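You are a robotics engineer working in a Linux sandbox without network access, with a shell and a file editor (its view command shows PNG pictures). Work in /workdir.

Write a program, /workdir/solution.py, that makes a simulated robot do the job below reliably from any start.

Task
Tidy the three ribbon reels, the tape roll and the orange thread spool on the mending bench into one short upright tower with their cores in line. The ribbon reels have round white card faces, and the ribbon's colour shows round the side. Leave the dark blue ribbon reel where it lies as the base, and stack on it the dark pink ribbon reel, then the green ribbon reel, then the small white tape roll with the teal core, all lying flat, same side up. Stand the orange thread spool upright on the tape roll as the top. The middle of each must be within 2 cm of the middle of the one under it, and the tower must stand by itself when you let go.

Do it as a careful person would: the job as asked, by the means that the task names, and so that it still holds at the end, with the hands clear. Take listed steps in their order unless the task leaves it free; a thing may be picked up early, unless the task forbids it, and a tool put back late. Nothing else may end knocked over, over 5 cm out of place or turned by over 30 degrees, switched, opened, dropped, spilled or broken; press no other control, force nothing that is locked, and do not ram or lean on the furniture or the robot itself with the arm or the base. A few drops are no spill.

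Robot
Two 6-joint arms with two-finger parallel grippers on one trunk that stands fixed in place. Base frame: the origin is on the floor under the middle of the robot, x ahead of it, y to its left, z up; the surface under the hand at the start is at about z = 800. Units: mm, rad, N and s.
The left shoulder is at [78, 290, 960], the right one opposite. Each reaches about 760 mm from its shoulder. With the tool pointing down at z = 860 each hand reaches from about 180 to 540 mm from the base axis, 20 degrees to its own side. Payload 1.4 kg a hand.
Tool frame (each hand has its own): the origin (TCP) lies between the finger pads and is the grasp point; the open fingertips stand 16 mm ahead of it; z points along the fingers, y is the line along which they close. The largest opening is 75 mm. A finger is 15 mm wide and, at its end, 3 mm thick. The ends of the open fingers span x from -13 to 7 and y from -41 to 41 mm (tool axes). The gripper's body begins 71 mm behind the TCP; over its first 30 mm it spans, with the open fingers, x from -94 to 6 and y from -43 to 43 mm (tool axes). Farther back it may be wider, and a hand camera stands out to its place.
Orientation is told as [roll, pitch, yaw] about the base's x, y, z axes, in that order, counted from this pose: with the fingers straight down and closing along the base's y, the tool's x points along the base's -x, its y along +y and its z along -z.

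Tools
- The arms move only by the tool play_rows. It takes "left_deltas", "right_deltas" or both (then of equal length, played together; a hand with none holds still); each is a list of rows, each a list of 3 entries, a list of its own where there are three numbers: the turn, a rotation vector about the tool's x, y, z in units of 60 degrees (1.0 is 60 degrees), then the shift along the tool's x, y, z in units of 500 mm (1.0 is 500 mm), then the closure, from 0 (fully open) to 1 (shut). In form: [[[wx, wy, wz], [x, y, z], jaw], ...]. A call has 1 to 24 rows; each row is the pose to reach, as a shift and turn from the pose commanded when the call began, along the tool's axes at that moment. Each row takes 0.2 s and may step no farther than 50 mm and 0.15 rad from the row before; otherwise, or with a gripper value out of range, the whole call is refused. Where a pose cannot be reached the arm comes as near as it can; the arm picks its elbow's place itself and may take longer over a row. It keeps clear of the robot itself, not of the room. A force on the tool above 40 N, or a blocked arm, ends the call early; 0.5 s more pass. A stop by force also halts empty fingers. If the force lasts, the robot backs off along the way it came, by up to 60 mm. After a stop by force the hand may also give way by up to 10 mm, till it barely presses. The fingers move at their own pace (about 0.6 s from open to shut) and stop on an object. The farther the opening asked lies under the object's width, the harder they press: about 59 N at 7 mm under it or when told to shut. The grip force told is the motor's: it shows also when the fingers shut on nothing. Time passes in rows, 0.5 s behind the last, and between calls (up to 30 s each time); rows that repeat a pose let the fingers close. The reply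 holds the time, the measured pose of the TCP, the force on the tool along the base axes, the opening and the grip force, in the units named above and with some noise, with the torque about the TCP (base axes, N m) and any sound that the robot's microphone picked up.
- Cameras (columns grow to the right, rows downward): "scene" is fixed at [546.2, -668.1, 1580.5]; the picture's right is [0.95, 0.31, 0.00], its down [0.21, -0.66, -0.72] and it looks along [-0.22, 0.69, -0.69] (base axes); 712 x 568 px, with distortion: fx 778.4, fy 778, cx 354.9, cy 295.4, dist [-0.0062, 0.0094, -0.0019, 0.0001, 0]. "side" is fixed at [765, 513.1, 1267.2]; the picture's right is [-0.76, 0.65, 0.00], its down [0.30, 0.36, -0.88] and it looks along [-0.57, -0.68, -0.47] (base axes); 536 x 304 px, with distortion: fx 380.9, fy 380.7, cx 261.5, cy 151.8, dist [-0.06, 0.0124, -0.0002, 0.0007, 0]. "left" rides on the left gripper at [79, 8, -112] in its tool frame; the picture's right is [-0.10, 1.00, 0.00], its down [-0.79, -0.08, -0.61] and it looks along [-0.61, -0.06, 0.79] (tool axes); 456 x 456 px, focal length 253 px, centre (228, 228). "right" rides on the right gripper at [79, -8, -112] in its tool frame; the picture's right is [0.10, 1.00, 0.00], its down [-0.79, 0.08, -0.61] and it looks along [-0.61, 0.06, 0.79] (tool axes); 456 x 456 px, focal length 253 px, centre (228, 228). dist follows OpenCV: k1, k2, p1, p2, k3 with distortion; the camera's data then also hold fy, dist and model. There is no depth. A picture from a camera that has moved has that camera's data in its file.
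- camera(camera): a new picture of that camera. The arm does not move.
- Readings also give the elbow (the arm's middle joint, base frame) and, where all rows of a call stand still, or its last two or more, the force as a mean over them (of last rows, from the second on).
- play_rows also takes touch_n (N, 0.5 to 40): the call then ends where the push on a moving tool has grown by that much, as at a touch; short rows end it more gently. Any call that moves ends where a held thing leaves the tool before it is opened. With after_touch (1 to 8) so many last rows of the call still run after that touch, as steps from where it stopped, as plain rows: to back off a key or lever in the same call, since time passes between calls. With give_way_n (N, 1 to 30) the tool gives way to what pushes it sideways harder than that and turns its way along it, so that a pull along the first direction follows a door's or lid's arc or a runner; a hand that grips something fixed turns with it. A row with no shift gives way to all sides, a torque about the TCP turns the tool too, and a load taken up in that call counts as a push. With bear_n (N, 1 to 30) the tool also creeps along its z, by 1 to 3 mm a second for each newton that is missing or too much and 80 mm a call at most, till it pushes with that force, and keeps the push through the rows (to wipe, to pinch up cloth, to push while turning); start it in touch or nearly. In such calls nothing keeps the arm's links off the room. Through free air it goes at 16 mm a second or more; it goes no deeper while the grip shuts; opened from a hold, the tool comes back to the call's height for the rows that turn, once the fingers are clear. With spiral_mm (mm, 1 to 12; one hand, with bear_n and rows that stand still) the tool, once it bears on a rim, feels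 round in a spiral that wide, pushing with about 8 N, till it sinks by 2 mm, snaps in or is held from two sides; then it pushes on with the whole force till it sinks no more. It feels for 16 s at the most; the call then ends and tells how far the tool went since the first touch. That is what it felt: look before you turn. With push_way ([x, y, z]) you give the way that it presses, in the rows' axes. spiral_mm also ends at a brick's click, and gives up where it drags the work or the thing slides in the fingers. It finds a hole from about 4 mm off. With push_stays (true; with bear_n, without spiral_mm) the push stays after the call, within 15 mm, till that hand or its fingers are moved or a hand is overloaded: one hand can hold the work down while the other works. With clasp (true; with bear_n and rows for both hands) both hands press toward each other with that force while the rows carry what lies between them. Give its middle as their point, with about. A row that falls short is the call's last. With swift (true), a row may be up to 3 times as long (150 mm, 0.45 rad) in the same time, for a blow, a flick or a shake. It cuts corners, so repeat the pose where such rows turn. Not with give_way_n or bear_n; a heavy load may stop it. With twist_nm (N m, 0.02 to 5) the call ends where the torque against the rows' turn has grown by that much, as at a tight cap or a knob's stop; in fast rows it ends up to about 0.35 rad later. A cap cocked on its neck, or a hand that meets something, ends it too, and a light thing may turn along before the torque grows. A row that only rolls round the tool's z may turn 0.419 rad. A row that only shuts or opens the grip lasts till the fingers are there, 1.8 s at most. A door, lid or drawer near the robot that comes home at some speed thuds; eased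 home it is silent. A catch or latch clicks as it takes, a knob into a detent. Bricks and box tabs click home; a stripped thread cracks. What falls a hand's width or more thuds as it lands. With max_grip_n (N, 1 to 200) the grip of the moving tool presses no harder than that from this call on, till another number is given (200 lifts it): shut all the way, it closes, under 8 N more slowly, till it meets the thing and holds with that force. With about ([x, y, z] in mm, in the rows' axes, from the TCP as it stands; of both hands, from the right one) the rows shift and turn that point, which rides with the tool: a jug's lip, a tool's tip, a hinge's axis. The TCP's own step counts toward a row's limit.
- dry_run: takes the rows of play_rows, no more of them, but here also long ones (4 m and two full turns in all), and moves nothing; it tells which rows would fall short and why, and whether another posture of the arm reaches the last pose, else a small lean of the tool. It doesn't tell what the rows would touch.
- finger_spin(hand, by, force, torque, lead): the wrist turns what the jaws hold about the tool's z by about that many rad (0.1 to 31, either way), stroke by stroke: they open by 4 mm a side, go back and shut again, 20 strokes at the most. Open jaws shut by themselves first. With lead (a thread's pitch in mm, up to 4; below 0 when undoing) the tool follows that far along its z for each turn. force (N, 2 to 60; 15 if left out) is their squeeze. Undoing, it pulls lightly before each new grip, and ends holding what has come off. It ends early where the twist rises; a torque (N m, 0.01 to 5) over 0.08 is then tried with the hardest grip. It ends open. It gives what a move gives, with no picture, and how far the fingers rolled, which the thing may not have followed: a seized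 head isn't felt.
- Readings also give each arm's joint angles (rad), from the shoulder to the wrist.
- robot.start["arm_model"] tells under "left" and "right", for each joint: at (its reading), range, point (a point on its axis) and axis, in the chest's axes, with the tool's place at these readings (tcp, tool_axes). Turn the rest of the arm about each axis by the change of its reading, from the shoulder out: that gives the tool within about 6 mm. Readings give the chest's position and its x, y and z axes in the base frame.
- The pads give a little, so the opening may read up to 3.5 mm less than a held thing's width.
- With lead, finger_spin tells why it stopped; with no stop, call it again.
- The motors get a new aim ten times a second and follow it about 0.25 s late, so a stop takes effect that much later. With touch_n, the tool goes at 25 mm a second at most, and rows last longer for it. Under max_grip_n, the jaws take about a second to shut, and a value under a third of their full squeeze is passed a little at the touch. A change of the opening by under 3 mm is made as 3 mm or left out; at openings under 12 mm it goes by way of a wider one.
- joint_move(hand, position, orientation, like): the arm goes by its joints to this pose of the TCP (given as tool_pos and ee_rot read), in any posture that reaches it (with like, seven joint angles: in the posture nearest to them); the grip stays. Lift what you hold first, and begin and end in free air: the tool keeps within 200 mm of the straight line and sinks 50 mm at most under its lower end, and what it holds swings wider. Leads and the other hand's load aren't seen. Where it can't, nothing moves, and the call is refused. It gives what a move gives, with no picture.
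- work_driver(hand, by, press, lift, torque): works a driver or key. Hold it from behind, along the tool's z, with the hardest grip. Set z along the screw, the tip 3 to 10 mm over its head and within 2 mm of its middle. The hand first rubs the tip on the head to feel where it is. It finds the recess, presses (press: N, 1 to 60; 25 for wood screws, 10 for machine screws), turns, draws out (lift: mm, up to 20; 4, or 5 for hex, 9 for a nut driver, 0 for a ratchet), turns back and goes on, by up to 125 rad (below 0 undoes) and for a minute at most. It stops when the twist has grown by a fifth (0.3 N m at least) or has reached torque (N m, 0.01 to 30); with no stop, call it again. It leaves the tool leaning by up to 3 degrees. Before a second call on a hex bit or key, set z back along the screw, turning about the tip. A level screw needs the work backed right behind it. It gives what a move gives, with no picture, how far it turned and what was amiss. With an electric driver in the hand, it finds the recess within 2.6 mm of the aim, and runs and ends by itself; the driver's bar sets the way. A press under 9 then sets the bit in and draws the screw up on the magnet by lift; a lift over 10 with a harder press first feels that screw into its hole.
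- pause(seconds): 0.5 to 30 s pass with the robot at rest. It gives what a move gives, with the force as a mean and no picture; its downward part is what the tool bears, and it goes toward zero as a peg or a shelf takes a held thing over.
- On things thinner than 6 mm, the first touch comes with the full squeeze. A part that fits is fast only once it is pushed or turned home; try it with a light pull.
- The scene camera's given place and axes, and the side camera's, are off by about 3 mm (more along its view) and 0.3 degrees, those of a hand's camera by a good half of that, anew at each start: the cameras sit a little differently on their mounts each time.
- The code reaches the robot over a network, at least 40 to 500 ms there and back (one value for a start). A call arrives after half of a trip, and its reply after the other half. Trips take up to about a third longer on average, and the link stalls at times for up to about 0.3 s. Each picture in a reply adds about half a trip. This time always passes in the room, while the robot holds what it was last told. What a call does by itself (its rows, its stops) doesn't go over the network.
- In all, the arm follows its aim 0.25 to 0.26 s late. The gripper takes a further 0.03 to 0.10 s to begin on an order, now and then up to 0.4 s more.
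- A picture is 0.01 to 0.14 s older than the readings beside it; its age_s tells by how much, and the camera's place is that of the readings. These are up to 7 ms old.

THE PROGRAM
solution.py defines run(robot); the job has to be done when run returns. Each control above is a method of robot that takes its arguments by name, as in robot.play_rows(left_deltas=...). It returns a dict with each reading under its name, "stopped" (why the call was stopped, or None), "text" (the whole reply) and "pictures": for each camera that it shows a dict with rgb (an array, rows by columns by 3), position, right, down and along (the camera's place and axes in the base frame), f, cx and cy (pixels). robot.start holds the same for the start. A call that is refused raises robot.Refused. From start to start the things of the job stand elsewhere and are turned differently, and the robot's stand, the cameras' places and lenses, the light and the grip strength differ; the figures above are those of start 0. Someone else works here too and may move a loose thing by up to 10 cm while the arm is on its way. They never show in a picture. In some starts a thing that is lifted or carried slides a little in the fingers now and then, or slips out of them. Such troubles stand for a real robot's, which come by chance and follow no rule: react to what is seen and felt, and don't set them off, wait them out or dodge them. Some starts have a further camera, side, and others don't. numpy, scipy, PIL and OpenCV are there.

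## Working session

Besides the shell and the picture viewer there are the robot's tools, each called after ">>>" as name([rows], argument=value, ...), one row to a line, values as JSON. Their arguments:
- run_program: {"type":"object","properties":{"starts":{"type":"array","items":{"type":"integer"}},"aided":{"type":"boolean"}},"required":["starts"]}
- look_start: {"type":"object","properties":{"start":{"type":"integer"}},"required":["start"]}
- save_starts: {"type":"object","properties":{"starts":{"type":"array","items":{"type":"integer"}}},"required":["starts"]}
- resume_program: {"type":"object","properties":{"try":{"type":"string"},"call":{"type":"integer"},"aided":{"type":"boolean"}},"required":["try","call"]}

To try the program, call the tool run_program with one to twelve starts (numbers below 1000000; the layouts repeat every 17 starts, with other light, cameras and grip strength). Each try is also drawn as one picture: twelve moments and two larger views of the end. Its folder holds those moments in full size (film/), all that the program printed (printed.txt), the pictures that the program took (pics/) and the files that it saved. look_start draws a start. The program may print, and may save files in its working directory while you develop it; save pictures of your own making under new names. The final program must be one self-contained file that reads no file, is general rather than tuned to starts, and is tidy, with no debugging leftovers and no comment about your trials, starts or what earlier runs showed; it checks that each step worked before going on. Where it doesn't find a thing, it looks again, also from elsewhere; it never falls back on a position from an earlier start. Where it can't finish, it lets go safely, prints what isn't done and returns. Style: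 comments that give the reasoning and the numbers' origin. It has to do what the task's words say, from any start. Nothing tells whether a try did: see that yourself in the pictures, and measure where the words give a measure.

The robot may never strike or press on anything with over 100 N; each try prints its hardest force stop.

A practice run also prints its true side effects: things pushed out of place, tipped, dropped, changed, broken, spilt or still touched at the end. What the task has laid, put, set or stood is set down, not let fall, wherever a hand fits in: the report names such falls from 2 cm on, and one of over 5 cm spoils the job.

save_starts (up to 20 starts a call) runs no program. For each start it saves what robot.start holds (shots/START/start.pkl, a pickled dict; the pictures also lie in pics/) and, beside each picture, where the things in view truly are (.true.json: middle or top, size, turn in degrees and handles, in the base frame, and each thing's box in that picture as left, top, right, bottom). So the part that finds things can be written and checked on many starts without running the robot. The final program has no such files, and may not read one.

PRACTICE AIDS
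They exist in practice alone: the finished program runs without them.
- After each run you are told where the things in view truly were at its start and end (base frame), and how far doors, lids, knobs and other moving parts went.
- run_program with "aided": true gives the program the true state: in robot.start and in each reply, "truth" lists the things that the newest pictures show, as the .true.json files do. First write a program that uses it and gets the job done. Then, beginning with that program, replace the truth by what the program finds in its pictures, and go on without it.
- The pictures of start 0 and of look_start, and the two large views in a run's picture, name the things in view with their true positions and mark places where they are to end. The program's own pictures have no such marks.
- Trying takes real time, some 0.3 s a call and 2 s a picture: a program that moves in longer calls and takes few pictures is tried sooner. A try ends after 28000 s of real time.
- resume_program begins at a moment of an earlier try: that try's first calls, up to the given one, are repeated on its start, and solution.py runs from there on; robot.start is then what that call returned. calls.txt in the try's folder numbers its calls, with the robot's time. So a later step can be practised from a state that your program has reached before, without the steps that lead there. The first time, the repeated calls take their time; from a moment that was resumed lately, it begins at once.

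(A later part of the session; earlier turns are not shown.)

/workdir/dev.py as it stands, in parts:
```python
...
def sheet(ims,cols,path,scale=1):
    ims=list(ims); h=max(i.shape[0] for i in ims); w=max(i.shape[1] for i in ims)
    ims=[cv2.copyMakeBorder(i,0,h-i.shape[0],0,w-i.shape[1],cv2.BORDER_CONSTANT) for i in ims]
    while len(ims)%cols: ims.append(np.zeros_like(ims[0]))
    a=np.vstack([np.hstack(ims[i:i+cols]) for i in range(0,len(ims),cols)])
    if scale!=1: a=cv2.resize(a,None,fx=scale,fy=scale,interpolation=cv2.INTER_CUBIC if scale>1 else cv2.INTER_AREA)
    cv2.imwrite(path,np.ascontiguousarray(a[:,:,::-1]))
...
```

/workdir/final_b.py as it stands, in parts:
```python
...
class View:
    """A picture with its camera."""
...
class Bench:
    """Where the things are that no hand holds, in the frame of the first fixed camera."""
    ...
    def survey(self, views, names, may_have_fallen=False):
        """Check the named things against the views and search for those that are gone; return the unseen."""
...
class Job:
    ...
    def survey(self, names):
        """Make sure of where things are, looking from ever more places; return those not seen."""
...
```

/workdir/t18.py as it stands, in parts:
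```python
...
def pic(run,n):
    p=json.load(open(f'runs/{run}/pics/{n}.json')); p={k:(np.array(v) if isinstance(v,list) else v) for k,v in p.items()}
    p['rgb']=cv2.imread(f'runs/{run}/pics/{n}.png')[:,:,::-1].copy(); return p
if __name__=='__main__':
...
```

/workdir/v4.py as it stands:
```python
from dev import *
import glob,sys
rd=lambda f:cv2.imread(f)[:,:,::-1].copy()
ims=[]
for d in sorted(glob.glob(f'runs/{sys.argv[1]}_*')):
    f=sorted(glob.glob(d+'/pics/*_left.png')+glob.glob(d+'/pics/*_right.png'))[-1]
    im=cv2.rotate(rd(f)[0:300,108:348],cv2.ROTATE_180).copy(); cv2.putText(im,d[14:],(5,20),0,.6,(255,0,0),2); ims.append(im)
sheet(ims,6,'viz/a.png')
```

View /workdir/viz/a.png

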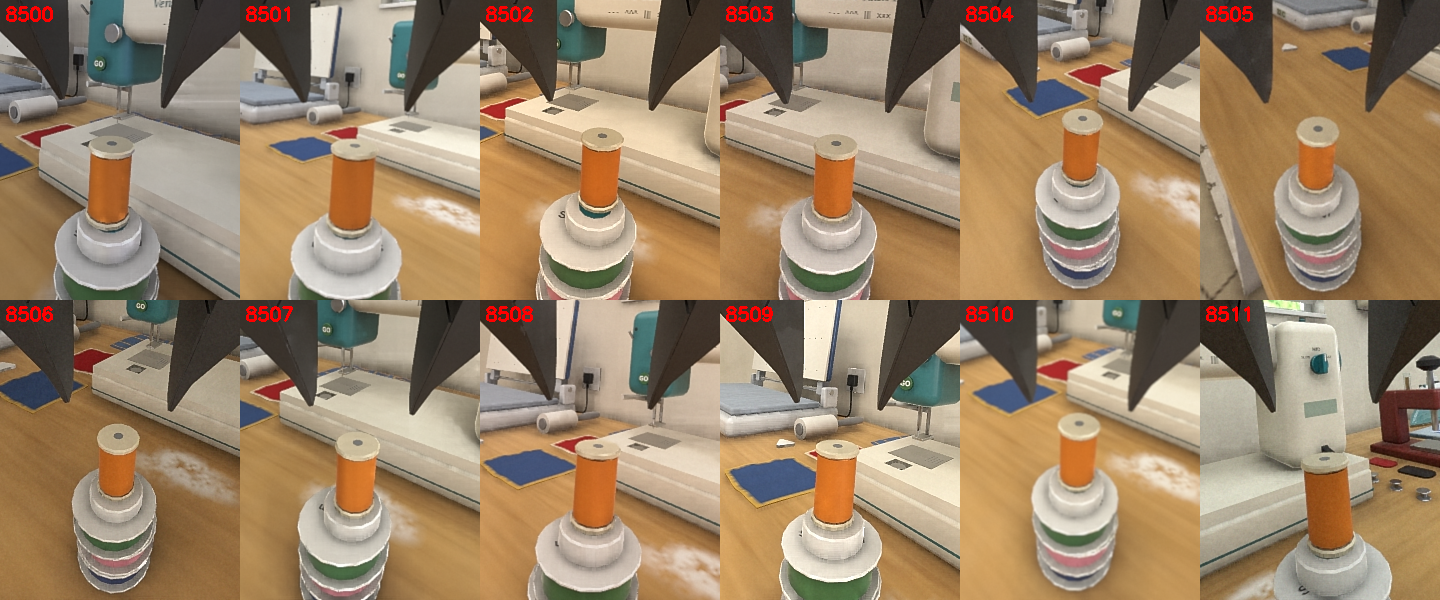

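>>> run_program(starts=[8512,8513,8514,8515,8516,8518,8519,8520,8528,8531,8535,8545])

```text
start 8512: the program ran to its end; ended at 166 s after 100 calls; force stops 0; side effects: none; picture: runs/024_start8512/film.png
truly, at the start (base frame, mm): ribbon reel middle [473.0, -102.0, 812.0], turned -61.0 degrees; ribbon reel middle [644.0, 38.0, 812.0], turned 87.0 degrees; ribbon reel middle [457.0, 182.0, 812.0], turned 24.0 degrees; surgical tape roll middle [706.0, 221.0, 806.0], turned -131.0 degrees; thread spool middle [625.0, -36.0, 825.0], turned -155.0 degrees
truly, at the end (base frame, mm): ribbon reel middle [644.0, 38.0, 836.0], turned -43.0 degrees; ribbon reel middle [644.0, 38.0, 812.0], turned 87.0 degrees; ribbon reel middle [643.0, 38.0, 860.0], turned 16.0 degrees; surgical tape roll middle [650.0, 34.0, 878.0], turned -148.0 degrees; thread spool middle [655.0, 38.0, 910.0], turned -152.0 degrees; notions chest top left drawer middle [570.0, -479.0, 634.0], slid to 0.0 (shut 0.0, open 384.0)
truly, parts that move: notions chest top left drawer slides from 0 (shut) to 384 (open) mm: 0 at the start, 0 to 0 on the way, 0 at the end; sewing machine power switch turns from 0 (shut) to 36 (open) degrees: -0 at the start, -0 to -0 on the way, -0 at the end; sewing speed dial turns from 0 (shut) to 120 (open) degrees: 60 at the start, 60 to 60 on the way, 60 at the end; sewing machine handwheel turns from 0 (shut) to 360 (open) degrees: 0 at the start, 0 to 0 on the way, 0 at the end; sewing start button slides from 0 (shut) to 3 (open) mm: -0 at the start, -0 to -0 on the way, -0 at the end; presser foot slides from 0 (shut) to 26 (open) mm: 0.1 at the start, 0.1 to 0.1 on the way, 0.1 at the end; bobbin winder turns from 0 (shut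) to 360 (open) degrees: 0 at the start, 0 to 0 on the way, 0 at the end; bobbin winder lever turns from 0 (shut) to 36 (open) degrees: -0 at the start, -0 to -0 on the way, -0 at the end
The tower stands.

start 8513: the program ran to its end; ended at 228 s after 127 calls; force stops 0; side effects: none; picture: runs/024_start8513/film.png
truly, at the start (base frame, mm): ribbon reel middle [537.0, -41.0, 812.0], turned -145.0 degrees; ribbon reel middle [641.0, 12.0, 812.0], turned -74.0 degrees; ribbon reel middle [438.0, 113.0, 812.0], turned 175.0 degrees; surgical tape roll middle [629.0, 94.0, 806.0], turned 173.0 degrees; thread spool middle [668.0, -109.0, 825.0], turned 162.0 degrees
truly, at the end (base frame, mm): ribbon reel middle [640.0, 12.0, 836.0], turned -135.0 degrees; ribbon reel middle [641.0, 12.0, 812.0], turned -74.0 degrees; ribbon reel middle [638.0, 10.0, 860.0], turned 153.0 degrees; surgical tape roll middle [639.0, 8.0, 878.0], turned 169.0 degrees; thread spool middle [643.0, 11.0, 910.0], turned -145.0 degrees; leather tag middle [630.0, -340.0, 802.0], turned 87.0 degrees; mending chest top right drawer middle [520.0, 528.0, 634.0], slid to 0.0 (shut 0.0, open 384.0); cloth patch middle [656.0, 303.0, 801.0], its own corners [[720.0, 234.0, 801.0], [723.0, 362.0, 802.0], [596.0, 370.0, 803.0], [593.0, 242.0, 802.0]], 100% lying open; notions chest top left drawer middle [520.0, -529.0, 634.0], slid to 0.0 (shut 0.0, open 384.0); empty bobbin middle [650.0, -260.0, 806.0], turned 90.0 degrees; eyelet press plunger middle [730.0, -440.0, 984.0], slid to -0.0 (shut 0.0, open 29.0)
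truly, parts that move: notions chest top left drawer slides from 0 (shut) to 384 (open) mm: 0 at the start, 0 to 0 on the way, 0 at the end; eyelet press plunger slides from 0 (shut) to 29 (open) mm: -0 at the start, -0 to -0 on the way, -0 at the end; sewing machine power switch turns from 0 (shut) to 36 (open) degrees: -0 at the start, -0 to -0 on the way, -0 at the end; sewing speed dial turns from 0 (shut) to 120 (open) degrees: 60 at the start, 60 to 60 on the way, 60 at the end; sewing start button slides from 0 (shut) to 3 (open) mm: -0 at the start, -0 to -0 on the way, -0 at the end; presser foot slides from 0 (shut) to 26 (open) mm: 0.1 at the start, 0.1 to 0.1 on the way, 0.1 at the end; sewing machine handwheel turns from 0 (shut) to 360 (open) degrees: 0 at the start, 0 to 0 on the way, 0 at the end; bobbin winder turns from 0 (shut) to 360 (open) degrees: 0 at the start, 0 to 0 on the way, 0 at the end
Setback: the tape roll is not where it was
Setback: the tape roll is not where it was
The tower stands.

start 8514: the program ran to its end; ended at 176 s after 107 calls; force stops 0; side effects: none; picture: runs/024_start8514/film.png
truly, at the start (base frame, mm): ribbon reel middle [407.0, -151.0, 812.0], turned 79.0 degrees; ribbon reel middle [559.0, 55.0, 812.0], turned 52.0 degrees; ribbon reel middle [357.0, 61.0, 812.0], turned -147.0 degrees; surgical tape roll middle [492.0, 217.0, 806.0], turned -141.0 degrees; thread spool middle [586.0, -30.0, 825.0], turned -158.0 degrees; empty bobbin middle [650.0, -260.0, 806.0], turned 90.0 degrees; sewing speed dial middle [722.0, -145.0, 1010.0], turned to 60.0 degrees (shut 0.0, open 120.0); leather tag middle [630.0, -340.0, 802.0], turned 87.0 degrees; sewing machine power switch middle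 [721.0, -145.0, 882.0], turned to -0.0 degrees (shut 0.0, open 36.0); cloth patch middle [656.0, 303.0, 801.0], its own corners [[720.0, 234.0, 801.0], [723.0, 362.0, 802.0], [596.0, 370.0, 803.0], [593.0, 242.0, 802.0]], 100% lying open; sewing start button middle [745.0, 140.0, 970.0], slid to -0.0 (shut 0.0, open 3.0)
truly, at the end (base frame, mm): ribbon reel middle [555.0, 57.0, 836.0], turned 105.0 degrees; ribbon reel middle [559.0, 55.0, 812.0], turned 52.0 degrees; ribbon reel middle [553.0, 59.0, 860.0], turned -134.0 degrees; surgical tape roll middle [554.0, 58.0, 878.0], turned -157.0 degrees; thread spool middle [554.0, 58.0, 910.0], turned -169.0 degrees; tailor chalk middle [627.0, 457.0, 803.0], turned 110.0 degrees; leather tag middle [630.0, -340.0, 802.0], turned 87.0 degrees; mending chest top right drawer middle [519.0, 529.0, 634.0], slid to 0.0 (shut 0.0, open 384.0); notions chest top left drawer middle [520.0, -528.0, 634.0], slid to 0.0 (shut 0.0, open 384.0); cloth patch middle [656.0, 303.0, 801.0], its own corners [[720.0, 234.0, 801.0], [723.0, 362.0, 802.0], [596.0, 370.0, 803.0], [593.0, 242.0, 802.0]], 100% lying open; empty bobbin middle [650.0, -260.0, 806.0], turned 90.0 degrees; eyelet press plunger middle [730.0, -440.0, 984.0], slid to -0.0 (shut 0.0, open 29.0)
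truly, parts that move: sewing speed dial turns from 0 (shut) to 120 (open) degrees: 60 at the start, 60 to 60 on the way, 60 at the end; sewing machine power switch turns from 0 (shut) to 36 (open) degrees: -0 at the start, -0 to -0 on the way, -0 at the end; sewing start button slides from 0 (shut) to 3 (open) mm: -0 at the start, -0 to -0 on the way, -0 at the end; eyelet press plunger slides from 0 (shut) to 29 (open) mm: -0 at the start, -0 to -0 on the way, -0 at the end; sewing machine handwheel turns from 0 (shut) to 360 (open) degrees: 0 at the start, 0 to 0 on the way, 0 at the end; presser foot slides from 0 (shut) to 26 (open) mm: 0.1 at the start, 0.1 to 0.1 on the way, 0.1 at the end; bobbin winder turns from 0 (shut) to 360 (open) degrees: 0 at the start, 0 to 0 on the way, 0 at the end; notions chest top left drawer slides from 0 (shut) to 384 (open) mm: 0 at the start, 0 to 0 on the way, 0 at the end
The tower stands.

start 8515: the program ran to its end; ended at 192 s after 109 calls; force stops 0; side effects: none; picture: runs/024_start8515/film.png
truly, at the start (base frame, mm): ribbon reel middle [456.0, -71.0, 812.0], turned -90.0 degrees; ribbon reel middle [570.0, -42.0, 812.0], turned 74.0 degrees; ribbon reel middle [379.0, 162.0, 812.0], turned 97.0 degrees; surgical tape roll middle [588.0, 181.0, 806.0], turned 9.0 degrees; thread spool middle [441.0, -203.0, 825.0], turned -68.0 degrees
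truly, at the end (base frame, mm): ribbon reel middle [568.0, -44.0, 836.0], turned -93.0 degrees; ribbon reel middle [570.0, -42.0, 812.0], turned 74.0 degrees; ribbon reel middle [569.0, -45.0, 860.0], turned 63.0 degrees; surgical tape roll middle [570.0, -46.0, 878.0], turned -13.0 degrees; thread spool middle [572.0, -46.0, 910.0], turned -56.0 degrees; tailor chalk middle [625.0, 379.0, 803.0], turned 110.0 degrees; leather tag middle [680.0, -390.0, 802.0], turned 87.0 degrees
truly, parts that move: mending chest top right drawer slides from 0 (shut) to 384 (open) mm: 0 at the start, 0 to 0 on the way, 0 at the end; sewing machine power switch turns from 0 (shut) to 36 (open) degrees: -0 at the start, -0 to -0 on the way, -0 at the end; sewing speed dial turns from 0 (shut) to 120 (open) degrees: 60 at the start, 60 to 60 on the way, 60 at the end; sewing start button slides from 0 (shut) to 3 (open) mm: -0 at the start, -0 to -0 on the way, -0 at the end; presser foot slides from 0 (shut) to 26 (open) mm: 0.1 at the start, 0.1 to 0.1 on the way, 0.1 at the end; bobbin winder turns from 0 (shut) to 360 (open) degrees: 0 at the start, 0 to 0 on the way, 0 at the end; bobbin winder lever turns from 0 (shut) to 36 (open) degrees: -0 at the start, -0 to -0 on the way, -0 at the end; sewing machine handwheel turns from 0 (shut) to 360 (open) degrees: 0 at the start, 0 to 0 on the way, 0 at the end
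The tower stands.

start 8516: the program ran to its end; ended at 177 s after 112 calls; force stops 0; side effects: none; picture: runs/024_start8516/film.png
truly, at the start (base frame, mm): ribbon reel middle [610.0, -123.0, 812.0], turned 64.0 degrees; ribbon reel middle [498.0, 5.0, 812.0], turned 34.0 degrees; ribbon reel middle [441.0, 153.0, 812.0], turned -41.0 degrees; surgical tape roll middle [631.0, 140.0, 806.0], turned -166.0 degrees; thread spool middle [701.0, -109.0, 825.0], turned -154.0 degrees
truly, at the end (base frame, mm): ribbon reel middle [498.0, 5.0, 836.0], turned 80.0 degrees; ribbon reel middle [499.0, 5.0, 812.0], turned 34.0 degrees; ribbon reel middle [495.0, 7.0, 860.0], turned -59.0 degrees; surgical tape roll middle [495.0, 7.0, 878.0], turned 176.0 degrees; thread spool middle [496.0, 10.0, 910.0], turned -135.0 degrees; leather tag middle [680.0, -390.0, 802.0], turned 87.0 degrees
truly, parts that move: mending chest top right drawer slides from 0 (shut) to 384 (open) mm: 0 at the start, 0 to 0 on the way, 0 at the end; sewing machine power switch turns from 0 (shut) to 36 (open) degrees: -0 at the start, -0 to -0 on the way, -0 at the end; sewing speed dial turns from 0 (shut) to 120 (open) degrees: 60 at the start, 60 to 60 on the way, 60 at the end; sewing start button slides from 0 (shut) to 3 (open) mm: -0 at the start, -0 to -0 on the way, -0 at the end; sewing machine handwheel turns from 0 (shut) to 360 (open) degrees: 0 at the start, 0 to 0 on the way, 0 at the end; presser foot slides from 0 (shut) to 26 (open) mm: 0.1 at the start, 0.1 to 0.1 on the way, 0.1 at the end; bobbin winder lever turns from 0 (shut) to 36 (open) degrees: -0 at the start, -0 to -0 on the way, -0 at the end; eyelet press plunger slides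 from 0 (shut) to 29 (open) mm: -0 at the start, -0 to -0 on the way, -0 at the end
The tower stands.

start 8518: the program ran to its end; ended at 174 s after 108 calls; force stops 0; side effects: none; picture: runs/024_start8518/film.png
truly, at the start (base frame, mm): ribbon reel middle [417.0, -60.0, 812.0], turned -178.0 degrees; ribbon reel middle [526.0, -7.0, 812.0], turned -34.0 degrees; ribbon reel middle [430.0, 237.0, 812.0], turned 155.0 degrees; surgical tape roll middle [550.0, 154.0, 806.0], turned -13.0 degrees; thread spool middle [692.0, -112.0, 825.0], turned -136.0 degrees
truly, at the end (base frame, mm): ribbon reel middle [523.0, -8.0, 836.0], turned 179.0 degrees; ribbon reel middle [526.0, -7.0, 812.0], turned -34.0 degrees; ribbon reel middle [521.0, -6.0, 860.0], turned 132.0 degrees; surgical tape roll middle [521.0, -6.0, 878.0], turned -29.0 degrees; thread spool middle [524.0, -6.0, 910.0], turned -120.0 degrees; tailor chalk middle [643.0, 429.0, 803.0], turned 110.0 degrees
truly, parts that move: sewing machine power switch turns from 0 (shut) to 36 (open) degrees: -0 at the start, -0 to -0 on the way, -0 at the end; sewing speed dial turns from 0 (shut) to 120 (open) degrees: 60 at the start, 60 to 60 on the way, 60 at the end; sewing start button slides from 0 (shut) to 3 (open) mm: -0 at the start, -0 to -0 on the way, -0 at the end; presser foot slides from 0 (shut) to 26 (open) mm: 0.1 at the start, 0.1 to 0.1 on the way, 0.1 at the end; mending chest top right drawer slides from 0 (shut) to 384 (open) mm: 0 at the start, 0 to 0 on the way, 0 at the end; eyelet press plunger slides from 0 (shut) to 29 (open) mm: -0 at the start, -0 to -0 on the way, -0 at the end; sewing machine handwheel turns from 0 (shut) to 360 (open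) degrees: 0 at the start, 0 to 0 on the way, 0 at the end; bobbin winder lever turns from 0 (shut) to 36 (open) degrees: -0 at the start, -0 to -0 on the way, -0 at the end
The tower stands.

start 8519: the program ran to its end; ended at 183 s after 110 calls; force stops 0; side effects: none; picture: runs/024_start8519/film.png
truly, at the start (base frame, mm): ribbon reel middle [439.0, -94.0, 812.0], turned -95.0 degrees; ribbon reel middle [613.0, -87.0, 812.0], turned -83.0 degrees; ribbon reel middle [395.0, 206.0, 812.0], turned -61.0 degrees; surgical tape roll middle [564.0, 187.0, 806.0], turned 16.0 degrees; thread spool middle [536.0, -56.0, 825.0], turned 141.0 degrees
truly, at the end (base frame, mm): ribbon reel middle [615.0, -88.0, 836.0], turned -103.0 degrees; ribbon reel middle [613.0, -87.0, 812.0], turned -83.0 degrees; ribbon reel middle [616.0, -88.0, 860.0], turned -97.0 degrees; surgical tape roll middle [617.0, -90.0, 878.0], turned -6.0 degrees; thread spool middle [617.0, -91.0, 910.0], turned 159.0 degrees; tailor chalk middle [677.0, 422.0, 803.0], turned 110.0 degrees; leather tag middle [680.0, -390.0, 802.0], turned 87.0 degrees
truly, parts that move: mending chest top right drawer slides from 0 (shut) to 384 (open) mm: 0 at the start, 0 to 0 on the way, 0 at the end; sewing machine power switch turns from 0 (shut) to 36 (open) degrees: -0 at the start, -0 to -0 on the way, -0 at the end; sewing speed dial turns from 0 (shut) to 120 (open) degrees: 60 at the start, 60 to 60 on the way, 60 at the end; sewing start button slides from 0 (shut) to 3 (open) mm: -0 at the start, -0 to -0 on the way, -0 at the end; presser foot slides from 0 (shut) to 26 (open) mm: 0.1 at the start, 0.1 to 0.1 on the way, 0.1 at the end; sewing machine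 handwheel turns from 0 (shut) to 360 (open) degrees: 0 at the start, 0 to 0 on the way, 0 at the end; bobbin winder turns from 0 (shut) to 360 (open) degrees: 0 at the start, 0 to 0 on the way, 0 at the end; bobbin winder lever turns from 0 (shut) to 36 (open) degrees: -0 at the start, -0 to -0 on the way, -0 at the end
The tower stands.

start 8520: the program ran to its end; ended at 251 s after 131 calls; force stops 0; side effects: none; picture: runs/024_start8520/film.png
truly, at the start (base frame, mm): ribbon reel middle [478.0, -200.0, 812.0], turned -176.0 degrees; ribbon reel middle [572.0, -49.0, 812.0], turned 157.0 degrees; ribbon reel middle [404.0, 167.0, 812.0], turned -64.0 degrees; surgical tape roll middle [646.0, 143.0, 806.0], turned -111.0 degrees; thread spool middle [594.0, -191.0, 825.0], turned -143.0 degrees
truly, at the end (base frame, mm): ribbon reel middle [569.0, -51.0, 836.0], turned -153.0 degrees; ribbon reel middle [572.0, -49.0, 812.0], turned 157.0 degrees; ribbon reel middle [566.0, -51.0, 860.0], turned -92.0 degrees; surgical tape roll middle [567.0, -51.0, 878.0], turned -151.0 degrees; thread spool middle [573.0, -51.0, 910.0], turned -128.0 degrees; leather tag middle [630.0, -340.0, 802.0], turned 87.0 degrees; notions chest top left drawer middle [520.0, -528.0, 634.0], slid to 0.0 (shut 0.0, open 384.0); cloth patch middle [656.0, 303.0, 801.0], its own corners [[720.0, 234.0, 801.0], [723.0, 362.0, 802.0], [596.0, 370.0, 803.0], [593.0, 242.0, 802.0]], 100% lying open; empty bobbin middle [650.0, -260.0, 806.0], turned 90.0 degrees; tailor chalk middle [685.0, 429.0, 803.0], turned 110.0 degrees; eyelet press plunger middle [730.0, -440.0, 984.0], slid to -0.0 (shut 0.0, open 29.0)
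truly, parts that move: mending chest top right drawer slides from 0 (shut) to 384 (open) mm: 0 at the start, 0 to 0 on the way, 0 at the end; sewing machine power switch turns from 0 (shut) to 36 (open) degrees: -0 at the start, -0 to -0 on the way, -0 at the end; sewing speed dial turns from 0 (shut) to 120 (open) degrees: 60 at the start, 60 to 60 on the way, 60 at the end; eyelet press plunger slides from 0 (shut) to 29 (open) mm: -0 at the start, -0 to -0 on the way, -0 at the end; sewing machine handwheel turns from 0 (shut) to 360 (open) degrees: 0 at the start, 0 to 0 on the way, 0 at the end; bobbin winder lever turns from 0 (shut) to 36 (open) degrees: -0 at the start, -0 to -0 on the way, -0 at the end; notions chest top left drawer slides from 0 (shut) to 384 (open) mm: 0 at the start, 0 to 0 on the way, 0 at the end; sewing start button slides from 0 (shut) to 3 (open) mm: -0 at the start, -0 to -0 on the way, -0 at the end
The tower stands.

start 8528: the program ran to its end; ended at 187 s after 99 calls; force stops 0; side effects: none; picture: runs/024_start8528/film.png
truly, at the start (base frame, mm): ribbon reel middle [535.0, -103.0, 812.0], turned -26.0 degrees; ribbon reel middle [542.0, -10.0, 812.0], turned 2.0 degrees; ribbon reel middle [559.0, 113.0, 812.0], turned -73.0 degrees; surgical tape roll middle [641.0, 120.0, 806.0], turned -150.0 degrees; thread spool middle [662.0, 19.0, 825.0], turned 148.0 degrees; leather tag middle [630.0, -340.0, 802.0], turned 87.0 degrees; cloth patch middle [656.0, 303.0, 801.0], its own corners [[720.0, 234.0, 801.0], [723.0, 362.0, 802.0], [596.0, 370.0, 803.0], [593.0, 242.0, 802.0]], 100% lying open
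truly, at the end (base frame, mm): ribbon reel middle [541.0, -10.0, 836.0], turned -38.0 degrees; ribbon reel middle [542.0, -10.0, 812.0], turned 2.0 degrees; ribbon reel middle [545.0, -13.0, 860.0], turned -85.0 degrees; surgical tape roll middle [546.0, -13.0, 878.0], turned -166.0 degrees; thread spool middle [547.0, -15.0, 910.0], turned 121.0 degrees; leather tag middle [630.0, -340.0, 802.0], turned 87.0 degrees; notions chest top left drawer middle [520.0, -529.0, 634.0], slid to 0.0 (shut 0.0, open 384.0); cloth patch middle [656.0, 303.0, 801.0], its own corners [[720.0, 234.0, 801.0], [723.0, 362.0, 802.0], [596.0, 370.0, 803.0], [593.0, 242.0, 802.0]], 100% lying open; empty bobbin middle [650.0, -260.0, 806.0], turned 90.0 degrees; eyelet press plunger middle [730.0, -440.0, 984.0], slid to -0.0 (shut 0.0, open 29.0)
truly, parts that move: mending chest top right drawer slides from 0 (shut) to 384 (open) mm: 0 at the start, 0 to 0 on the way, 0 at the end; sewing machine power switch turns from 0 (shut) to 36 (open) degrees: -0 at the start, -0 to -0 on the way, -0 at the end; sewing speed dial turns from 0 (shut) to 120 (open) degrees: 60 at the start, 60 to 60 on the way, 60 at the end; sewing machine handwheel turns from 0 (shut) to 360 (open) degrees: 0 at the start, 0 to 0 on the way, 0 at the end; eyelet press plunger slides from 0 (shut) to 29 (open) mm: -0 at the start, -0 to -0 on the way, -0 at the end; bobbin winder lever turns from 0 (shut) to 36 (open) degrees: -0 at the start, -0 to -0 on the way, -0 at the end; sewing start button slides from 0 (shut) to 3 (open) mm: -0 at the start, -0 to -0 on the way, -0 at the end; presser foot slides from 0 (shut) to 26 (open) mm: 0.1 at the start, 0.1 to 0.1 on the way, 0.1 at the end
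The tower stands.

start 8531: the program ran to its end; ended at 180 s after 113 calls; force stops 0; side effects: none; picture: runs/024_start8531/film.png
truly, at the start (base frame, mm): ribbon reel middle [407.0, -151.0, 812.0], turned 79.0 degrees; ribbon reel middle [559.0, 55.0, 812.0], turned 52.0 degrees; ribbon reel middle [357.0, 61.0, 812.0], turned -147.0 degrees; surgical tape roll middle [492.0, 217.0, 806.0], turned -141.0 degrees; thread spool middle [586.0, -30.0, 825.0], turned -158.0 degrees; leather tag middle [630.0, -340.0, 802.0], turned 87.0 degrees; cloth patch middle [656.0, 303.0, 801.0], its own corners [[720.0, 234.0, 801.0], [723.0, 362.0, 802.0], [596.0, 370.0, 803.0], [593.0, 242.0, 802.0]], 100% lying open; sewing start button middle [745.0, 140.0, 970.0], slid to -0.0 (shut 0.0, open 3.0)
truly, at the end (base frame, mm): ribbon reel middle [560.0, 56.0, 836.0], turned 105.0 degrees; ribbon reel middle [559.0, 55.0, 812.0], turned 52.0 degrees; ribbon reel middle [555.0, 58.0, 860.0], turned -134.0 degrees; surgical tape roll middle [555.0, 58.0, 878.0], turned -157.0 degrees; thread spool middle [557.0, 59.0, 910.0], turned -178.0 degrees; tailor chalk middle [627.0, 457.0, 803.0], turned 110.0 degrees; leather tag middle [630.0, -340.0, 802.0], turned 87.0 degrees; mending chest top right drawer middle [519.0, 529.0, 634.0], slid to 0.0 (shut 0.0, open 384.0); notions chest top left drawer middle [520.0, -528.0, 634.0], slid to 0.0 (shut 0.0, open 384.0); cloth patch middle [656.0, 303.0, 801.0], its own corners [[720.0, 234.0, 801.0], [723.0, 362.0, 802.0], [596.0, 370.0, 803.0], [593.0, 242.0, 802.0]], 100% lying open; empty bobbin middle [650.0, -260.0, 806.0], turned 90.0 degrees
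truly, parts that move: sewing start button slides from 0 (shut) to 3 (open) mm: -0 at the start, -0 to -0 on the way, -0 at the end; notions chest top left drawer slides from 0 (shut) to 384 (open) mm: 0 at the start, 0 to 0 on the way, 0 at the end; eyelet press plunger slides from 0 (shut) to 29 (open) mm: -0 at the start, -0 to -0 on the way, -0 at the end; sewing machine power switch turns from 0 (shut) to 36 (open) degrees: -0 at the start, -0 to -0 on the way, -0 at the end; sewing speed dial turns from 0 (shut) to 120 (open) degrees: 60 at the start, 60 to 60 on the way, 60 at the end; sewing machine handwheel turns from 0 (shut) to 360 (open) degrees: 0 at the start, 0 to 0 on the way, 0 at the end; presser foot slides from 0 (shut) to 26 (open) mm: 0.1 at the start, 0.1 to 0.1 on the way, 0.1 at the end; bobbin winder turns from 0 (shut) to 360 (open) degrees: 0 at the start, 0 to 0 on the way, 0 at the end
The tower stands.

start 8535: the program ran to its end; ended at 211 s after 115 calls; force stops 0; side effects: none; picture: runs/024_start8535/film.png
truly, at the start (base frame, mm): ribbon reel middle [417.0, -60.0, 812.0], turned -179.0 degrees; ribbon reel middle [526.0, -7.0, 812.0], turned -34.0 degrees; ribbon reel middle [430.0, 237.0, 812.0], turned 155.0 degrees; surgical tape roll middle [550.0, 154.0, 806.0], turned -13.0 degrees; thread spool middle [692.0, -112.0, 825.0], turned -136.0 degrees
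truly, at the end (base frame, mm): ribbon reel middle [527.0, -8.0, 836.0], turned 180.0 degrees; ribbon reel middle [526.0, -7.0, 812.0], turned -34.0 degrees; ribbon reel middle [527.0, -7.0, 860.0], turned 132.0 degrees; surgical tape roll middle [529.0, -6.0, 878.0], turned -29.0 degrees; thread spool middle [530.0, -5.0, 910.0], turned -118.0 degrees
truly, parts that move: sewing machine power switch turns from 0 (shut) to 36 (open) degrees: -0 at the start, -0 to -0 on the way, -0 at the end; sewing speed dial turns from 0 (shut) to 120 (open) degrees: 60 at the start, 60 to 60 on the way, 60 at the end; sewing start button slides from 0 (shut) to 3 (open) mm: -0 at the start, -0 to -0 on the way, -0 at the end; mending chest top right drawer slides from 0 (shut) to 384 (open) mm: 0 at the start, 0 to 0 on the way, 0 at the end; eyelet press plunger slides from 0 (shut) to 29 (open) mm: -0 at the start, -0 to -0 on the way, -0 at the end; bobbin winder lever turns from 0 (shut) to 36 (open) degrees: -0 at the start, -0 to -0 on the way, -0 at the end; bobbin winder turns from 0 (shut) to 360 (open) degrees: 0 at the start, 0 to 0 on the way, 0 at the end; sewing machine handwheel turns from 0 (shut) to 360 (open) degrees: 0 at the start, 0 to 0 on the way, 0 at the end
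Setback: the spool is not where it was
The tower stands.

start 8545: the program ran to its end; ended at 182 s after 106 calls; force stops 0; side effects: none; picture: runs/024_start8545/film.png
truly, at the start (base frame, mm): ribbon reel middle [535.0, -103.0, 812.0], turned -26.0 degrees; ribbon reel middle [542.0, -10.0, 812.0], turned 2.0 degrees; ribbon reel middle [559.0, 113.0, 812.0], turned -73.0 degrees; surgical tape roll middle [641.0, 120.0, 806.0], turned -150.0 degrees; thread spool middle [662.0, 19.0, 825.0], turned 148.0 degrees; leather tag middle [630.0, -340.0, 802.0], turned 87.0 degrees; cloth patch middle [656.0, 303.0, 801.0], its own corners [[720.0, 234.0, 801.0], [723.0, 362.0, 802.0], [596.0, 370.0, 803.0], [593.0, 242.0, 802.0]], 100% lying open
truly, at the end (base frame, mm): ribbon reel middle [538.0, -11.0, 836.0], turned -38.0 degrees; ribbon reel middle [542.0, -10.0, 812.0], turned 2.0 degrees; ribbon reel middle [537.0, -11.0, 860.0], turned -79.0 degrees; surgical tape roll middle [543.0, -16.0, 878.0], turned 173.0 degrees; thread spool middle [549.0, -19.0, 910.0], turned 121.0 degrees; leather tag middle [630.0, -340.0, 802.0], turned 87.0 degrees; notions chest top left drawer middle [520.0, -528.0, 634.0], slid to 0.0 (shut 0.0, open 384.0); cloth patch middle [656.0, 303.0, 801.0], its own corners [[720.0, 234.0, 801.0], [723.0, 362.0, 802.0], [596.0, 370.0, 803.0], [593.0, 242.0, 802.0]], 100% lying open; empty bobbin middle [650.0, -260.0, 806.0], turned 90.0 degrees; eyelet press plunger middle [730.0, -440.0, 984.0], slid to -0.0 (shut 0.0, open 29.0)
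truly, parts that move: mending chest top right drawer slides from 0 (shut) to 384 (open) mm: 0 at the start, 0 to 0 on the way, 0 at the end; sewing speed dial turns from 0 (shut) to 120 (open) degrees: 60 at the start, 60 to 60 on the way, 60 at the end; sewing machine handwheel turns from 0 (shut) to 360 (open) degrees: 0 at the start, 0 to 0 on the way, 0 at the end; eyelet press plunger slides from 0 (shut) to 29 (open) mm: -0 at the start, -0 to -0 on the way, -0 at the end; bobbin winder lever turns from 0 (shut) to 36 (open) degrees: -0 at the start, -0 to -0 on the way, -0 at the end; bobbin winder turns from 0 (shut) to 360 (open) degrees: 0 at the start, 0 to 0 on the way, 0 at the end; sewing machine power switch turns from 0 (shut) to 36 (open) degrees: -0 at the start, -0 to -0 on the way, -0 at the end; presser foot slides from 0 (shut) to 26 (open) mm: 0.1 at the start, 0.1 to 0.1 on the way, 0.1 at the end
The tower stands.
```

```bash
cd /workdir && python3 v4.py 024 && cp viz/a.png viz/b.png && cat > t32.py <<'E'
from t18 import *
import glob,os
for run in ('023_start8502','023_start8504','023_start8509','024_start8513','024_start8535'):
    print(run); 
    v=L.View(pic(run,'000_scene')); b=L.Bench([v]); b.survey([v],L.ORDER); last={n:x.foot.copy() for n,x in b.at.items()}
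    for f in sorted(glob.glob(f'runs/{run}/pics/*_scene.png'))[1:]:
        n=os.path.basename(f)[:-4]; lost=b.survey([L.View(pic(run,n))],L.ORDER)
        ch={k:(last[k].round().tolist(),x.foot.round().tolist()) for k,x in b.at.items() if np.linalg.norm(x.foot-last[k])>8}
        last={k:x.foot.copy() for k,x in b.at.items()}
        print('  ',n,ch,'unseen',[x[:4] for x in lost])
E
OMP_NUM_THREADS=1 python3 t32.py; head -30 runs/024_start8513/calls.txt | cut -c1-160
```

```text
023_start8502
   003_scene {} unseen []
   009_scene {} unseen []
   018_scene {} unseen ['pink']
   031_scene {} unseen ['pink']
   036_scene {'spool': ([533.0, -57.0, 800.0], [598.0, 17.0, 800.0])} unseen ['pink']
   044_scene {} unseen ['pink']
   050_scene {} unseen ['pink']
   066_scene {} unseen ['pink', 'gree']
   082_scene {} unseen ['pink', 'gree']
   113_scene {} unseen ['pink', 'gree', 'tape']
   153_scene {} unseen ['pink', 'gree', 'tape', 'spoo']
023_start8504
   003_scene {} unseen []
   011_scene {} unseen []
   020_scene {} unseen ['pink']
   032_scene {} unseen ['pink']
   036_scene {} unseen ['blue', 'pink']
   045_scene {} unseen ['blue', 'pink', 'gree']
   053_scene {} unseen ['blue', 'pink', 'gree']
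   067_scene {'green reel': ([463.0, 253.0, 800.0], [444.0, 29.0, 824.0])} unseen ['pink']
   071_scene {} unseen ['blue', 'pink', 'gree']
   080_scene {} unseen ['blue', 'pink', 'gree', 'tape']
   092_scene {} unseen ['pink', 'tape']
   128_scene {} unseen ['pink', 'tape', 'spoo']
023_start8509
   003_scene {} unseen []
   010_scene {} unseen []
   020_scene {} unseen ['tape']
   029_scene {'tape roll': ([607.0, 146.0, 800.0], [479.0, -1.0, 800.0])} unseen ['gree']
   034_scene {} unseen []
   045_scene {} unseen ['pink']
   061_scene {'pink reel': ([356.0, -111.0, 800.0], [516.0, 128.0, 824.0])} unseen []
   065_scene {} unseen []
   074_scene {} unseen ['gree']
   086_scene {'green reel': ([385.0, 187.0, 800.0], [515.0, 129.0, 848.0])} unseen []
   122_scene {'tape roll': ([479.0, -1.0, 800.0], [515.0, 131.0, 872.0])} unseen []
   136_scene {'spool': ([540.0, 45.0, 800.0], [619.0, 21.0, 800.0])} unseen []
   170_scene {'spool': ([619.0, 21.0, 800.0], [500.0, 232.0, 800.0])} unseen ['tape']
024_start8513
   003_scene {} unseen []
   011_scene {} unseen []
   020_scene {} unseen ['pink', 'gree']
   035_scene {} unseen ['blue', 'pink']
   044_scene {'pink reel': ([539.0, -42.0, 800.0], [642.0, 10.0, 824.0])} unseen []
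   053_scene {} unseen ['gree']
   065_scene {} unseen ['pink', 'gree', 'tape']
   103_scene {} unseen ['pink', 'gree', 'tape']
   150_scene {} unseen ['pink', 'gree', 'tape', 'spoo']
024_start8535
   003_scene {} unseen []
   022_scene {} unseen ['pink']
   034_scene {} unseen ['pink']
   042_scene {} unseen ['pink']
   051_scene {} unseen ['pink', 'gree']
   064_scene {} unseen ['pink', 'gree']
   094_scene {} unseen ['pink', 'gree', 'tape']
   108_scene {'spool': ([695.0, -111.0, 800.0], [644.0, -165.0, 800.0])} unseen ['pink', 'gree', 'tape']
   138_scene {} unseen ['pink', 'gree', 'tape', 'spoo']
1 2.9 s joint_move
2 3.8 s joint_move
3 3.9 s camera
4 13.2 s play_rows
5 14.4 s play_rows
6 15.2 s joint_move
7 20.7 s play_rows
8 20.8 s camera
9 21.5 s camera
10 24.6 s play_rows
11 24.7 s camera
12 26.9 s play_rows
13 27.1 s camera
14 29.8 s play_rows
15 31.7 s play_rows
16 31.8 s camera
17 32.6 s camera
18 33.0 s camera
19 36.4 s play_rows
20 36.5 s camera
21 39.9 s play_rows
22 40.0 s camera
23 42.1 s play_rows
24 42.2 s camera
25 44.0 s play_rows
26 44.2 s camera
27 45.9 s play_rows
28 48.1 s play_rows
29 48.2 s camera
30 48.7 s camera
```

View /workdir/viz/b.png

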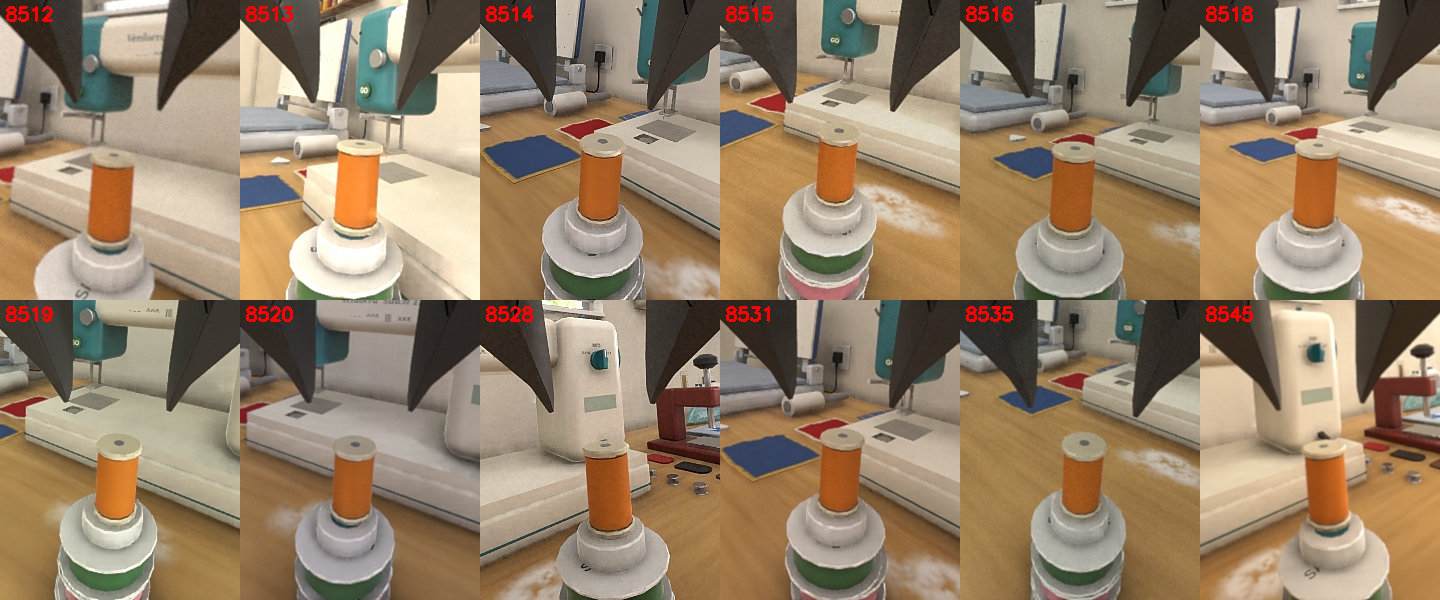

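```bash
cd /workdir && ls runs/024_start8513/pics/*.png | xargs -n1 basename | tr '\n' ' '; echo; ls runs/023_start8504/pics/*.png | xargs -n1 basename | tr '\n' ' '; echo; sed -n 52,100p runs/024_start8513/calls.txt | tr '\n' ';'; echo; sed -n 1,50p runs/023_start8504/calls.txt | tr '\n' ';'
```

```text
000_left.png 000_right.png 000_scene.png 000_side.png 003_scene.png 010_left.png 011_scene.png 013_left.png 016_left.png 019_left.png 020_scene.png 021_side.png 023_left.png 026_left.png 028_left.png 030_left.png 034_left.png 035_scene.png 043_right.png 044_scene.png 046_right.png 048_right.png 052_right.png 053_scene.png 056_right.png 058_right.png 061_right.png 064_right.png 065_scene.png 066_side.png 074_left.png 076_left.png 079_left.png 082_left.png 085_left.png 087_left.png 089_left.png 091_left.png 094_left.png 096_left.png 102_left.png 103_scene.png 111_right.png 113_right.png 115_right.png 118_right.png 121_right.png 124_right.png 126_right.png 128_right.png 130_right.png 133_right.png 135_right.png 137_right.png 139_right.png 141_right.png 145_right.png 150_scene.png 
000_left.png 000_right.png 000_scene.png 000_side.png 003_scene.png 010_left.png 011_scene.png 013_left.png 015_left.png 019_left.png 020_scene.png 022_left.png 025_left.png 027_left.png 031_left.png 032_scene.png 035_left.png 036_scene.png 038_left.png 040_left.png 044_left.png 045_scene.png 048_left.png 050_left.png 052_left.png 053_scene.png 055_left.png 057_left.png 060_left.png 062_left.png 066_left.png 067_scene.png 070_left.png 071_scene.png 073_left.png 075_left.png 079_left.png 080_scene.png 082_left.png 085_left.png 087_left.png 091_left.png 092_scene.png 100_right.png 102_right.png 104_right.png 108_right.png 111_right.png 113_right.png 115_right.png 117_right.png 120_right.png 123_right.png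 128_scene.png 
52 94.9 s play_rows;53 97.1 s play_rows;54 97.2 s camera;55 97.5 s camera;56 97.9 s camera;57 105.9 s play_rows;58 110.0 s play_rows;59 110.8 s joint_move;60 116.6 s play_rows;61 119.3 s play_rows;62 119.4 s camera;63 122.4 s play_rows;64 122.5 s camera;65 124.5 s play_rows;66 124.6 s camera;67 127.8 s play_rows;68 129.6 s play_rows;69 129.7 s camera;70 133.9 s play_rows;71 134.0 s camera;72 136.3 s play_rows;73 136.4 s camera;74 138.2 s play_rows;75 138.4 s camera;76 140.3 s play_rows;77 140.5 s camera;78 142.3 s play_rows;79 142.4 s camera;80 144.2 s play_rows;81 144.3 s camera;82 146.0 s play_rows;83 147.7 s play_rows;84 149.3 s play_rows;85 151.1 s play_rows;86 151.3 s camera;87 151.6 s camera;88 160.7 s play_rows;89 164.6 s play_rows;90 165.4 s joint_move;91 172.4 s play_rows;92 175.5 s play_rows;93 175.6 s camera;94 177.6 s play_rows;95 177.8 s camera;96 180.4 s play_rows;97 180.5 s camera;98 182.4 s play_rows;99 182.5 s camera;100 185.4 s play_rows;
1 3.2 s joint_move;2 4.0 s joint_move;3 4.2 s camera;4 12.8 s play_rows;5 13.6 s play_rows;6 14.5 s joint_move;7 19.3 s play_rows;8 19.4 s camera;9 20.1 s camera;10 22.6 s play_rows;11 22.6 s camera;12 24.9 s play_rows;13 25.0 s camera;14 27.4 s play_rows;15 29.2 s play_rows;16 29.3 s camera;17 29.7 s camera;18 34.6 s play_rows;19 34.7 s camera;20 36.6 s play_rows;21 36.7 s camera;22 38.5 s play_rows;23 38.6 s camera;24 40.3 s play_rows;25 42.5 s play_rows;26 42.6 s camera;27 42.9 s camera;28 49.5 s play_rows;29 49.6 s camera;30 50.1 s camera;31 52.5 s play_rows;32 52.5 s camera;33 54.7 s play_rows;34 54.9 s camera;35 57.0 s play_rows;36 58.8 s play_rows;37 58.9 s camera;38 59.2 s camera;39 64.2 s play_rows;40 64.3 s camera;41 66.2 s play_rows;42 66.3 s camera;43 68.1 s play_rows;44 68.2 s camera;45 68.9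 s camera;46 71.4 s play_rows;47 71.5 s camera;48 73.3 s play_rows;49 73.4 s camera;50 75.4 s play_rows;
```

```bash
cd /workdir && python3 - <<'E'
from dev import *
rd=lambda f:cv2.imread(f)[:,:,::-1].copy()
ims=[]
for run,ns in (('023_start8504',['034_left','044_left','048_left','050_left','052_left','055_left','060_left','066_left']),('024_start8513',['074_left','082_left','085_left','087_left','089_left','091_left','094_left','096_left','102_left'])):
    for n in ns:
        import os
        f=f'runs/{run}/pics/{n}.png'
        if not os.path.exists(f): continue
        im=cv2.rotate(rd(f)[0:340,68:388],cv2.ROTATE_180).copy(); cv2.putText(im,run[9:]+' '+n,(5,20),0,.6,(255,0,0),2); ims.append(im)
sheet(ims,4,'viz/a.png')
E
```

```text
(no output)
```

View /workdir/viz/a.png

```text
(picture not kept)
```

```bash
cd /workdir && python3 - <<'E'
from dev import *
rd=lambda f:cv2.imread(f)[:,:,::-1].copy()
ims=[]
run='024_start8513'
for n in (118,121,124,126,128,130,133,135,137,139,141,145):
    im=cv2.rotate(rd(f'runs/{run}/pics/{n:03d}_right.png')[0:300,88:368],cv2.ROTATE_180).copy(); cv2.putText(im,str(n),(5,20),0,.6,(255,0,0),2); ims.append(im)
sheet(ims,4,'viz/a.png')
E
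sed -n 98,127p runs/024_start8513/calls.txt | tr '\n' ';'; md5sum solution.py final_b.py runs/024_start8545/solution.py
```

```text
98 182.4 s play_rows;99 182.5 s camera;100 185.4 s play_rows;101 187.4 s play_rows;102 187.6 s camera;103 192.3 s play_rows;104 192.4 s camera;105 194.5 s play_rows;106 194.6 s camera;107 197.0 s play_rows;108 197.3 s camera;109 199.3 s play_rows;110 199.4 s camera;111 202.7 s play_rows;112 202.8 s camera;113 205.0 s play_rows;114 205.2 s camera;115 207.0 s play_rows;116 207.1 s camera;117 208.9 s play_rows;118 209.0 s camera;119 211.8 s play_rows;120 211.9 s camera;121 213.6 s play_rows;122 216.9 s play_rows;123 217.0 s camera;124 222.8 s play_rows;125 226.6 s play_rows;126 227.4 s joint_move;127 227.6 s camera;00ae8f7890a9b21a9d8293b7a1372b7a  solution.py
00ae8f7890a9b21a9d8293b7a1372b7a  final_b.py
00ae8f7890a9b21a9d8293b7a1372b7a  runs/024_start8545/solution.py
```

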